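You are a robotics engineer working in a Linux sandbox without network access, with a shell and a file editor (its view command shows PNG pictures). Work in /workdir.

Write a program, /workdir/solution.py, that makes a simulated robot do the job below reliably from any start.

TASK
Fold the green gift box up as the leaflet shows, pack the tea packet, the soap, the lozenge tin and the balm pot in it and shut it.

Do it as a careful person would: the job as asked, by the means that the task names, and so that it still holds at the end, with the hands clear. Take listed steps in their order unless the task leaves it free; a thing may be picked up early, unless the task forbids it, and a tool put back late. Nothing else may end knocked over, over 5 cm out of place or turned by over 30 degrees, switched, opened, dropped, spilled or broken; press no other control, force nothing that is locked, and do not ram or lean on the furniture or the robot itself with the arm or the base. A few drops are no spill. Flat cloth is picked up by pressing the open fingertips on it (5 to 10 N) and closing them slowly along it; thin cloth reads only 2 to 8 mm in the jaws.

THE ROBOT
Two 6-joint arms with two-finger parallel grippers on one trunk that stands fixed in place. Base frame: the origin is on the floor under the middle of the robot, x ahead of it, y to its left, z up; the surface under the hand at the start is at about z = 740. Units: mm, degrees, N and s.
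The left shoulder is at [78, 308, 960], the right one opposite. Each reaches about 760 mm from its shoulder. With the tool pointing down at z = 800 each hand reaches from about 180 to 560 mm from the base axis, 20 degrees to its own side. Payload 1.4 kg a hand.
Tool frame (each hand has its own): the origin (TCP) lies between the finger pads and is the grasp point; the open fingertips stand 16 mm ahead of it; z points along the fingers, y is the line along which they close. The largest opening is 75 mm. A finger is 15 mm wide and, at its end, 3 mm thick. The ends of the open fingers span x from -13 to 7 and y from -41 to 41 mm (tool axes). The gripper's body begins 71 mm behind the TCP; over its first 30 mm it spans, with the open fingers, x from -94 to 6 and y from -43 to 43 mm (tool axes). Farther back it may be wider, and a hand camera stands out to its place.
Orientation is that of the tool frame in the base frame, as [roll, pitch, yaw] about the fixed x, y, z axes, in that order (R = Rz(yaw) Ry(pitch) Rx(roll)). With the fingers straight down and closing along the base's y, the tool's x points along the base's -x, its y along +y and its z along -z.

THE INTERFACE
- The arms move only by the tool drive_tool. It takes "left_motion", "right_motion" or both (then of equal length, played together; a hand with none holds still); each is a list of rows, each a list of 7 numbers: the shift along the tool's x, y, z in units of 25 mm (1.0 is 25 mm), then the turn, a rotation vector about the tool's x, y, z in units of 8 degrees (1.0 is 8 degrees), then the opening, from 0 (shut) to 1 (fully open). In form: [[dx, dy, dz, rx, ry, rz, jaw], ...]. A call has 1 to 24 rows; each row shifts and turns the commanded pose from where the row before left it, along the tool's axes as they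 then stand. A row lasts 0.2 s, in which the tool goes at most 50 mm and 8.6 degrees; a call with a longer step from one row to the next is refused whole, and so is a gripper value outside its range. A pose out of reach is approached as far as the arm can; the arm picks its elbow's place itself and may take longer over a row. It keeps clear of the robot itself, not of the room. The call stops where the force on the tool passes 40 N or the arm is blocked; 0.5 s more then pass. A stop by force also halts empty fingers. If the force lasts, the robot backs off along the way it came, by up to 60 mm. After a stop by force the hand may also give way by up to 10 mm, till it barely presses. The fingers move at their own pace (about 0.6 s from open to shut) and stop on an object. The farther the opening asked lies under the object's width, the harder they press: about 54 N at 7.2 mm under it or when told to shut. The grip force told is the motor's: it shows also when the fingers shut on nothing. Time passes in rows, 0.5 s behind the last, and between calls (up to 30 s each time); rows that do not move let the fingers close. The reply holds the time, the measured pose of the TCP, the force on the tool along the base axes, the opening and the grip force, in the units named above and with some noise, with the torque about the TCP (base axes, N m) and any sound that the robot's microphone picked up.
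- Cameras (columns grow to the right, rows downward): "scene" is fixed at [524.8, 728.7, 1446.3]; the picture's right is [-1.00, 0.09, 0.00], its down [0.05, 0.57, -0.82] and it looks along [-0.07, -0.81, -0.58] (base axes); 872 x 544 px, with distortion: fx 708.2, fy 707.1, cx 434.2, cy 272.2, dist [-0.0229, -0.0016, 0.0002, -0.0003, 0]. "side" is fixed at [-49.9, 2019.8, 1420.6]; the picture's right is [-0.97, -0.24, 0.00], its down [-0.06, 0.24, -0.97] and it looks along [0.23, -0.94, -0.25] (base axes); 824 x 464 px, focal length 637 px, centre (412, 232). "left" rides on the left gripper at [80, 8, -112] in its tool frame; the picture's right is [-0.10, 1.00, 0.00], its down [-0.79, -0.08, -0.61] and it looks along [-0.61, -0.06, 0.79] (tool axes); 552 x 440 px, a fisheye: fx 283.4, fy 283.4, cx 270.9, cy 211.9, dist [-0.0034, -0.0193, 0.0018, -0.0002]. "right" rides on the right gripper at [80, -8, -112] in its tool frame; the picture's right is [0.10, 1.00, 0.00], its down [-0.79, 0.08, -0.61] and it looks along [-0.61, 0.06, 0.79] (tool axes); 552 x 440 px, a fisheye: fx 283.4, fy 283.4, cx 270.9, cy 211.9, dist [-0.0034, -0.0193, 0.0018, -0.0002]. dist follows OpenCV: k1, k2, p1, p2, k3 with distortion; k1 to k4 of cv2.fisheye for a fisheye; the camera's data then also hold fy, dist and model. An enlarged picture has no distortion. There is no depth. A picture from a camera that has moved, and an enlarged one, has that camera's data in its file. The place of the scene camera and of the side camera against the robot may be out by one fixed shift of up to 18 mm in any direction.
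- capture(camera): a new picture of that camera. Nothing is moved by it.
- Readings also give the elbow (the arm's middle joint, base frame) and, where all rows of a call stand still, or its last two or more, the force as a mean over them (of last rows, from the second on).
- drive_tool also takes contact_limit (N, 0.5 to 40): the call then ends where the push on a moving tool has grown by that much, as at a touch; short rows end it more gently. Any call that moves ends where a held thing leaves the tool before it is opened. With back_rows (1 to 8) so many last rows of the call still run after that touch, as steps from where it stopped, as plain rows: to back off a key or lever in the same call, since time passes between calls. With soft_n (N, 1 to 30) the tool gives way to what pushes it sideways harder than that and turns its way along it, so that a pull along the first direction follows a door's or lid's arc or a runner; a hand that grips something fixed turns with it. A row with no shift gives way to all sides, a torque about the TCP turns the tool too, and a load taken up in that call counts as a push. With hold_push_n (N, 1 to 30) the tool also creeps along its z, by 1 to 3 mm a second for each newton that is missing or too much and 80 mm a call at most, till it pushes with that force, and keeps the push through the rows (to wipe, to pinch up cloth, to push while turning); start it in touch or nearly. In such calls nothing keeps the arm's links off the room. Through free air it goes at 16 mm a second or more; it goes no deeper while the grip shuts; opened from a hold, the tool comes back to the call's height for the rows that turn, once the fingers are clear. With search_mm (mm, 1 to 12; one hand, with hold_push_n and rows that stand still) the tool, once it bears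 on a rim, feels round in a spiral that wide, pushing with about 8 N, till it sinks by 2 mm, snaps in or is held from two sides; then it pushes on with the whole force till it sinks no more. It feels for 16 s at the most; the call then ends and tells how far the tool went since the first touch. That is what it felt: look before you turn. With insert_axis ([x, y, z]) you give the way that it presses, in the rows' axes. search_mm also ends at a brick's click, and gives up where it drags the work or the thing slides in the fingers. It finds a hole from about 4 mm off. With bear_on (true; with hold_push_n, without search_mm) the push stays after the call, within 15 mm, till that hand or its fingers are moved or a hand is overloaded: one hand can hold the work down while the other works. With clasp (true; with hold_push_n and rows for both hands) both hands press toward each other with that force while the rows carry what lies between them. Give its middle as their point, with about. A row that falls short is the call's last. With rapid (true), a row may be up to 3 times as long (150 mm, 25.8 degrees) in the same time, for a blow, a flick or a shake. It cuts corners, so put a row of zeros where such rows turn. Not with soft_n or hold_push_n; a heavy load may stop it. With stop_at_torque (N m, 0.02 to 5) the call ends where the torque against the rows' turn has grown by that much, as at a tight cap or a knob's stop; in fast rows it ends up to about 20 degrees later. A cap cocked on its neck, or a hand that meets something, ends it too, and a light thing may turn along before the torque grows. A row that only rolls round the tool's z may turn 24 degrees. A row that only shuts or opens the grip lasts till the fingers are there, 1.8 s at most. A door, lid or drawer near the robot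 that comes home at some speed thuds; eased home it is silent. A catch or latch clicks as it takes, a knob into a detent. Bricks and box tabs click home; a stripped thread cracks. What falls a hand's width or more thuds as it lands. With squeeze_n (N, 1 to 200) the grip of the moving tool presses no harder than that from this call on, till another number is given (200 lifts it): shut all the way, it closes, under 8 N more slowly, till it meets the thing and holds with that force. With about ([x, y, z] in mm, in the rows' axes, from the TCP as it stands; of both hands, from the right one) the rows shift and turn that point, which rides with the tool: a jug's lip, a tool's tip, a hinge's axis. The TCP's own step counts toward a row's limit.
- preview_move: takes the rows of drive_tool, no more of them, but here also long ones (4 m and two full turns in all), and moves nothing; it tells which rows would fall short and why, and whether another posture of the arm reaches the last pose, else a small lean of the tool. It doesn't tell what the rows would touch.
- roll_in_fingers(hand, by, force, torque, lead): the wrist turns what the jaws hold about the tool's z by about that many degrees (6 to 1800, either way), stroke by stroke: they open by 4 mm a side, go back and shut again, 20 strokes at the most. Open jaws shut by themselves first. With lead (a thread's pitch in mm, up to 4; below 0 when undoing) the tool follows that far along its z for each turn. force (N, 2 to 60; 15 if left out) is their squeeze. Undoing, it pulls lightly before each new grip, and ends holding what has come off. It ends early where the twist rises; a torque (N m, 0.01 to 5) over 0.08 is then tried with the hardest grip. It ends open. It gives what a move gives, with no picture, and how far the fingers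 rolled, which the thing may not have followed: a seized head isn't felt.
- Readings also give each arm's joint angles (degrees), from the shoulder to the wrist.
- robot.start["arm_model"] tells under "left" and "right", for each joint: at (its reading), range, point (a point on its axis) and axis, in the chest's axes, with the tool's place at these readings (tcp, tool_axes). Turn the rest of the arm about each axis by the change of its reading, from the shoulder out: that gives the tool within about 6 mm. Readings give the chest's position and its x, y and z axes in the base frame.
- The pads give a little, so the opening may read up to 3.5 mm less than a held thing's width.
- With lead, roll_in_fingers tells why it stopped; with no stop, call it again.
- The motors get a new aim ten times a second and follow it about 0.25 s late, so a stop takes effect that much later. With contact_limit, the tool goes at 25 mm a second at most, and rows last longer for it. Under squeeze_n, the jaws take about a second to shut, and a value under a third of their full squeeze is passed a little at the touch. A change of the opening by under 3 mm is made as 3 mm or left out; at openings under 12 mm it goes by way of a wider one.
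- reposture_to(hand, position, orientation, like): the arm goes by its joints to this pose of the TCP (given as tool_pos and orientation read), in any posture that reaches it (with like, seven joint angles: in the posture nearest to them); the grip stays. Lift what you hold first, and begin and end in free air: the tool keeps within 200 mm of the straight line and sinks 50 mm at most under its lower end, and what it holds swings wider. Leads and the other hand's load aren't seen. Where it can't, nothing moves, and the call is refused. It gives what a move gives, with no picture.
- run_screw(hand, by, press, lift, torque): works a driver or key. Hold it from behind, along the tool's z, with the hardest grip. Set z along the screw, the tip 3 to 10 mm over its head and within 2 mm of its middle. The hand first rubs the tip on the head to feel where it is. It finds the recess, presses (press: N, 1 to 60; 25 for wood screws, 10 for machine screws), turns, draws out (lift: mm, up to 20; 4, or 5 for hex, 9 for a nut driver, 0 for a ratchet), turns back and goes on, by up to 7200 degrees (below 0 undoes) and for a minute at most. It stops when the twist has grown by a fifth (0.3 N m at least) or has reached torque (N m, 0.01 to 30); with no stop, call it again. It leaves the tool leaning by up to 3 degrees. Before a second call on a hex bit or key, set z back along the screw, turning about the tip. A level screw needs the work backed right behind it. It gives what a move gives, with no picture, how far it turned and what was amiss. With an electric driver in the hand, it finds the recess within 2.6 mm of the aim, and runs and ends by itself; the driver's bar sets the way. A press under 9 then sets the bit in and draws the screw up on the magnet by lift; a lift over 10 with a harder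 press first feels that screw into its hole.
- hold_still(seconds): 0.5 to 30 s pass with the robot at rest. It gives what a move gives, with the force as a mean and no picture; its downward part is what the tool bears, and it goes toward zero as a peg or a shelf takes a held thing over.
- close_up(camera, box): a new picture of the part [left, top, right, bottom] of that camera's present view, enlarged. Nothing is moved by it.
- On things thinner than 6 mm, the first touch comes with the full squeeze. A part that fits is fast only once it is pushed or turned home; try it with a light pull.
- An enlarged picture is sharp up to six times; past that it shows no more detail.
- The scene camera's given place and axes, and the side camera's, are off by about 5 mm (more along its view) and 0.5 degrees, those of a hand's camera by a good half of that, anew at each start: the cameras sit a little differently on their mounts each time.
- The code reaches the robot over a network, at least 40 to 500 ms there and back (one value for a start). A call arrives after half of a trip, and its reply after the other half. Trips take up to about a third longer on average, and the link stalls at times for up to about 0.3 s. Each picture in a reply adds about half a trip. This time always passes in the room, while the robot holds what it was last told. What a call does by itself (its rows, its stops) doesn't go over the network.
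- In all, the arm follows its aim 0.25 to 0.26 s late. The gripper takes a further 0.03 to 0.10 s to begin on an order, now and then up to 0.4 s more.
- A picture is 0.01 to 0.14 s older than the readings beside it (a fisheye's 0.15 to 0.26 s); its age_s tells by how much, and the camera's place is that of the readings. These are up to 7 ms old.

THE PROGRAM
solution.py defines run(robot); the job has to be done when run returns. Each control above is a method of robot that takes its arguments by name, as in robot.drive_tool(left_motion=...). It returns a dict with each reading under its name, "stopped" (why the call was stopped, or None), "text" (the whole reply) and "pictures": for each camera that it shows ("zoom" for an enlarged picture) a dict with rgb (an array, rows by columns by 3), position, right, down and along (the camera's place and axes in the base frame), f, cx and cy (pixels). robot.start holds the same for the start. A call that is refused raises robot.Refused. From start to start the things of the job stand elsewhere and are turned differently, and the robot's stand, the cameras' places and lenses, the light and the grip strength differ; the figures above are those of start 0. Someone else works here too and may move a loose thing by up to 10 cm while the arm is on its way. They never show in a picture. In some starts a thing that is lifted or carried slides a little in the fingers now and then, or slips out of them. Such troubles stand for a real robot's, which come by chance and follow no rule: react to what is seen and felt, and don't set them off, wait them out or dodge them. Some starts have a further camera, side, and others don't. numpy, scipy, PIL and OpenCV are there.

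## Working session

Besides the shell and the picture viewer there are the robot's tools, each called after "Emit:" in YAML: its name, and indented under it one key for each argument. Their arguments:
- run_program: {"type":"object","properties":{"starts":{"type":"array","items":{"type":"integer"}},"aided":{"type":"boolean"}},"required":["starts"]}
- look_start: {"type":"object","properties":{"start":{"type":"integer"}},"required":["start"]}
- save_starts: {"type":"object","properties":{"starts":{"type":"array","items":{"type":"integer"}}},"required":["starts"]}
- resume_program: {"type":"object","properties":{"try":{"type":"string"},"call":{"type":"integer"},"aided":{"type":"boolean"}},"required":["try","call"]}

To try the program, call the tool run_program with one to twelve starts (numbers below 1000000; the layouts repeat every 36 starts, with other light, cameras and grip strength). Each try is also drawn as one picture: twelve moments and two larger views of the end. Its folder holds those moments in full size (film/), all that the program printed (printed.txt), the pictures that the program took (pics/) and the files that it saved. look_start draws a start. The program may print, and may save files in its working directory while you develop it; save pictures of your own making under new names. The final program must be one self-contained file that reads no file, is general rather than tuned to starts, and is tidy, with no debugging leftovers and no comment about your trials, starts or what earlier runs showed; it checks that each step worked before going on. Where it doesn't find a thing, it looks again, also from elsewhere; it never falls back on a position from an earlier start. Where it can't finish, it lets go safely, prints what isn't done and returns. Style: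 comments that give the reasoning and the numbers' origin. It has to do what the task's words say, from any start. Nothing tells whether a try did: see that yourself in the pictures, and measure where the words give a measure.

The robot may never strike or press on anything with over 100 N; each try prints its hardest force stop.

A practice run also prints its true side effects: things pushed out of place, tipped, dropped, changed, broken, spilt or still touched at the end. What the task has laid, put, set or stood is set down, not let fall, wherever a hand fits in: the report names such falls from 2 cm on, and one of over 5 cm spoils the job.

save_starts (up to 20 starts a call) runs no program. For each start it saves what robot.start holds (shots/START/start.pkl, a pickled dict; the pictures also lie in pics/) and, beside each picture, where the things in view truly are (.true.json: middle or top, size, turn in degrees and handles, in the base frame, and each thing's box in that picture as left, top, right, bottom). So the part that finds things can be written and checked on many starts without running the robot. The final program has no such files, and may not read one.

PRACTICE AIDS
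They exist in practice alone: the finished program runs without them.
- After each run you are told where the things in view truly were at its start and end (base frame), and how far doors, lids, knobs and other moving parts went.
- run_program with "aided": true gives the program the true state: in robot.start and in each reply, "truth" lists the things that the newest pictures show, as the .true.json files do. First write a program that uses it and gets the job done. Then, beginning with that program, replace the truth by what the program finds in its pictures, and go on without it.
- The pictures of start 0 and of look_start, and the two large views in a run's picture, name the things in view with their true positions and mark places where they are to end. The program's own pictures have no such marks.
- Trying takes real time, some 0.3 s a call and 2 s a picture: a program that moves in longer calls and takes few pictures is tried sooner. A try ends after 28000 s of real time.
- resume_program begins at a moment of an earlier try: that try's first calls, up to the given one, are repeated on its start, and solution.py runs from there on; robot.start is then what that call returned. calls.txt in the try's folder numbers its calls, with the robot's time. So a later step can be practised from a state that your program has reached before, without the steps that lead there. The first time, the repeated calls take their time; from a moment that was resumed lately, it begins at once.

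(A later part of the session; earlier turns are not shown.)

View /tmp/a.png

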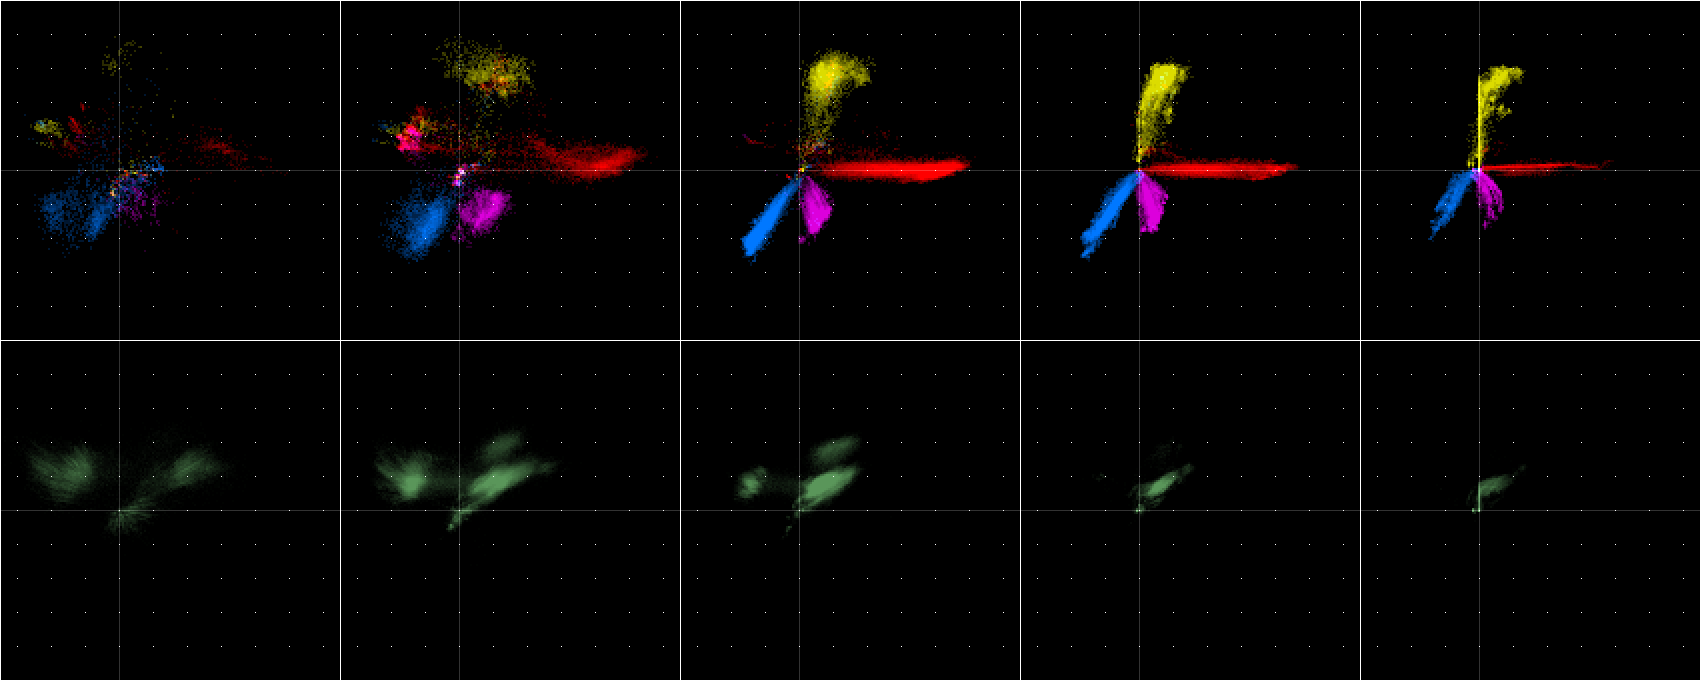

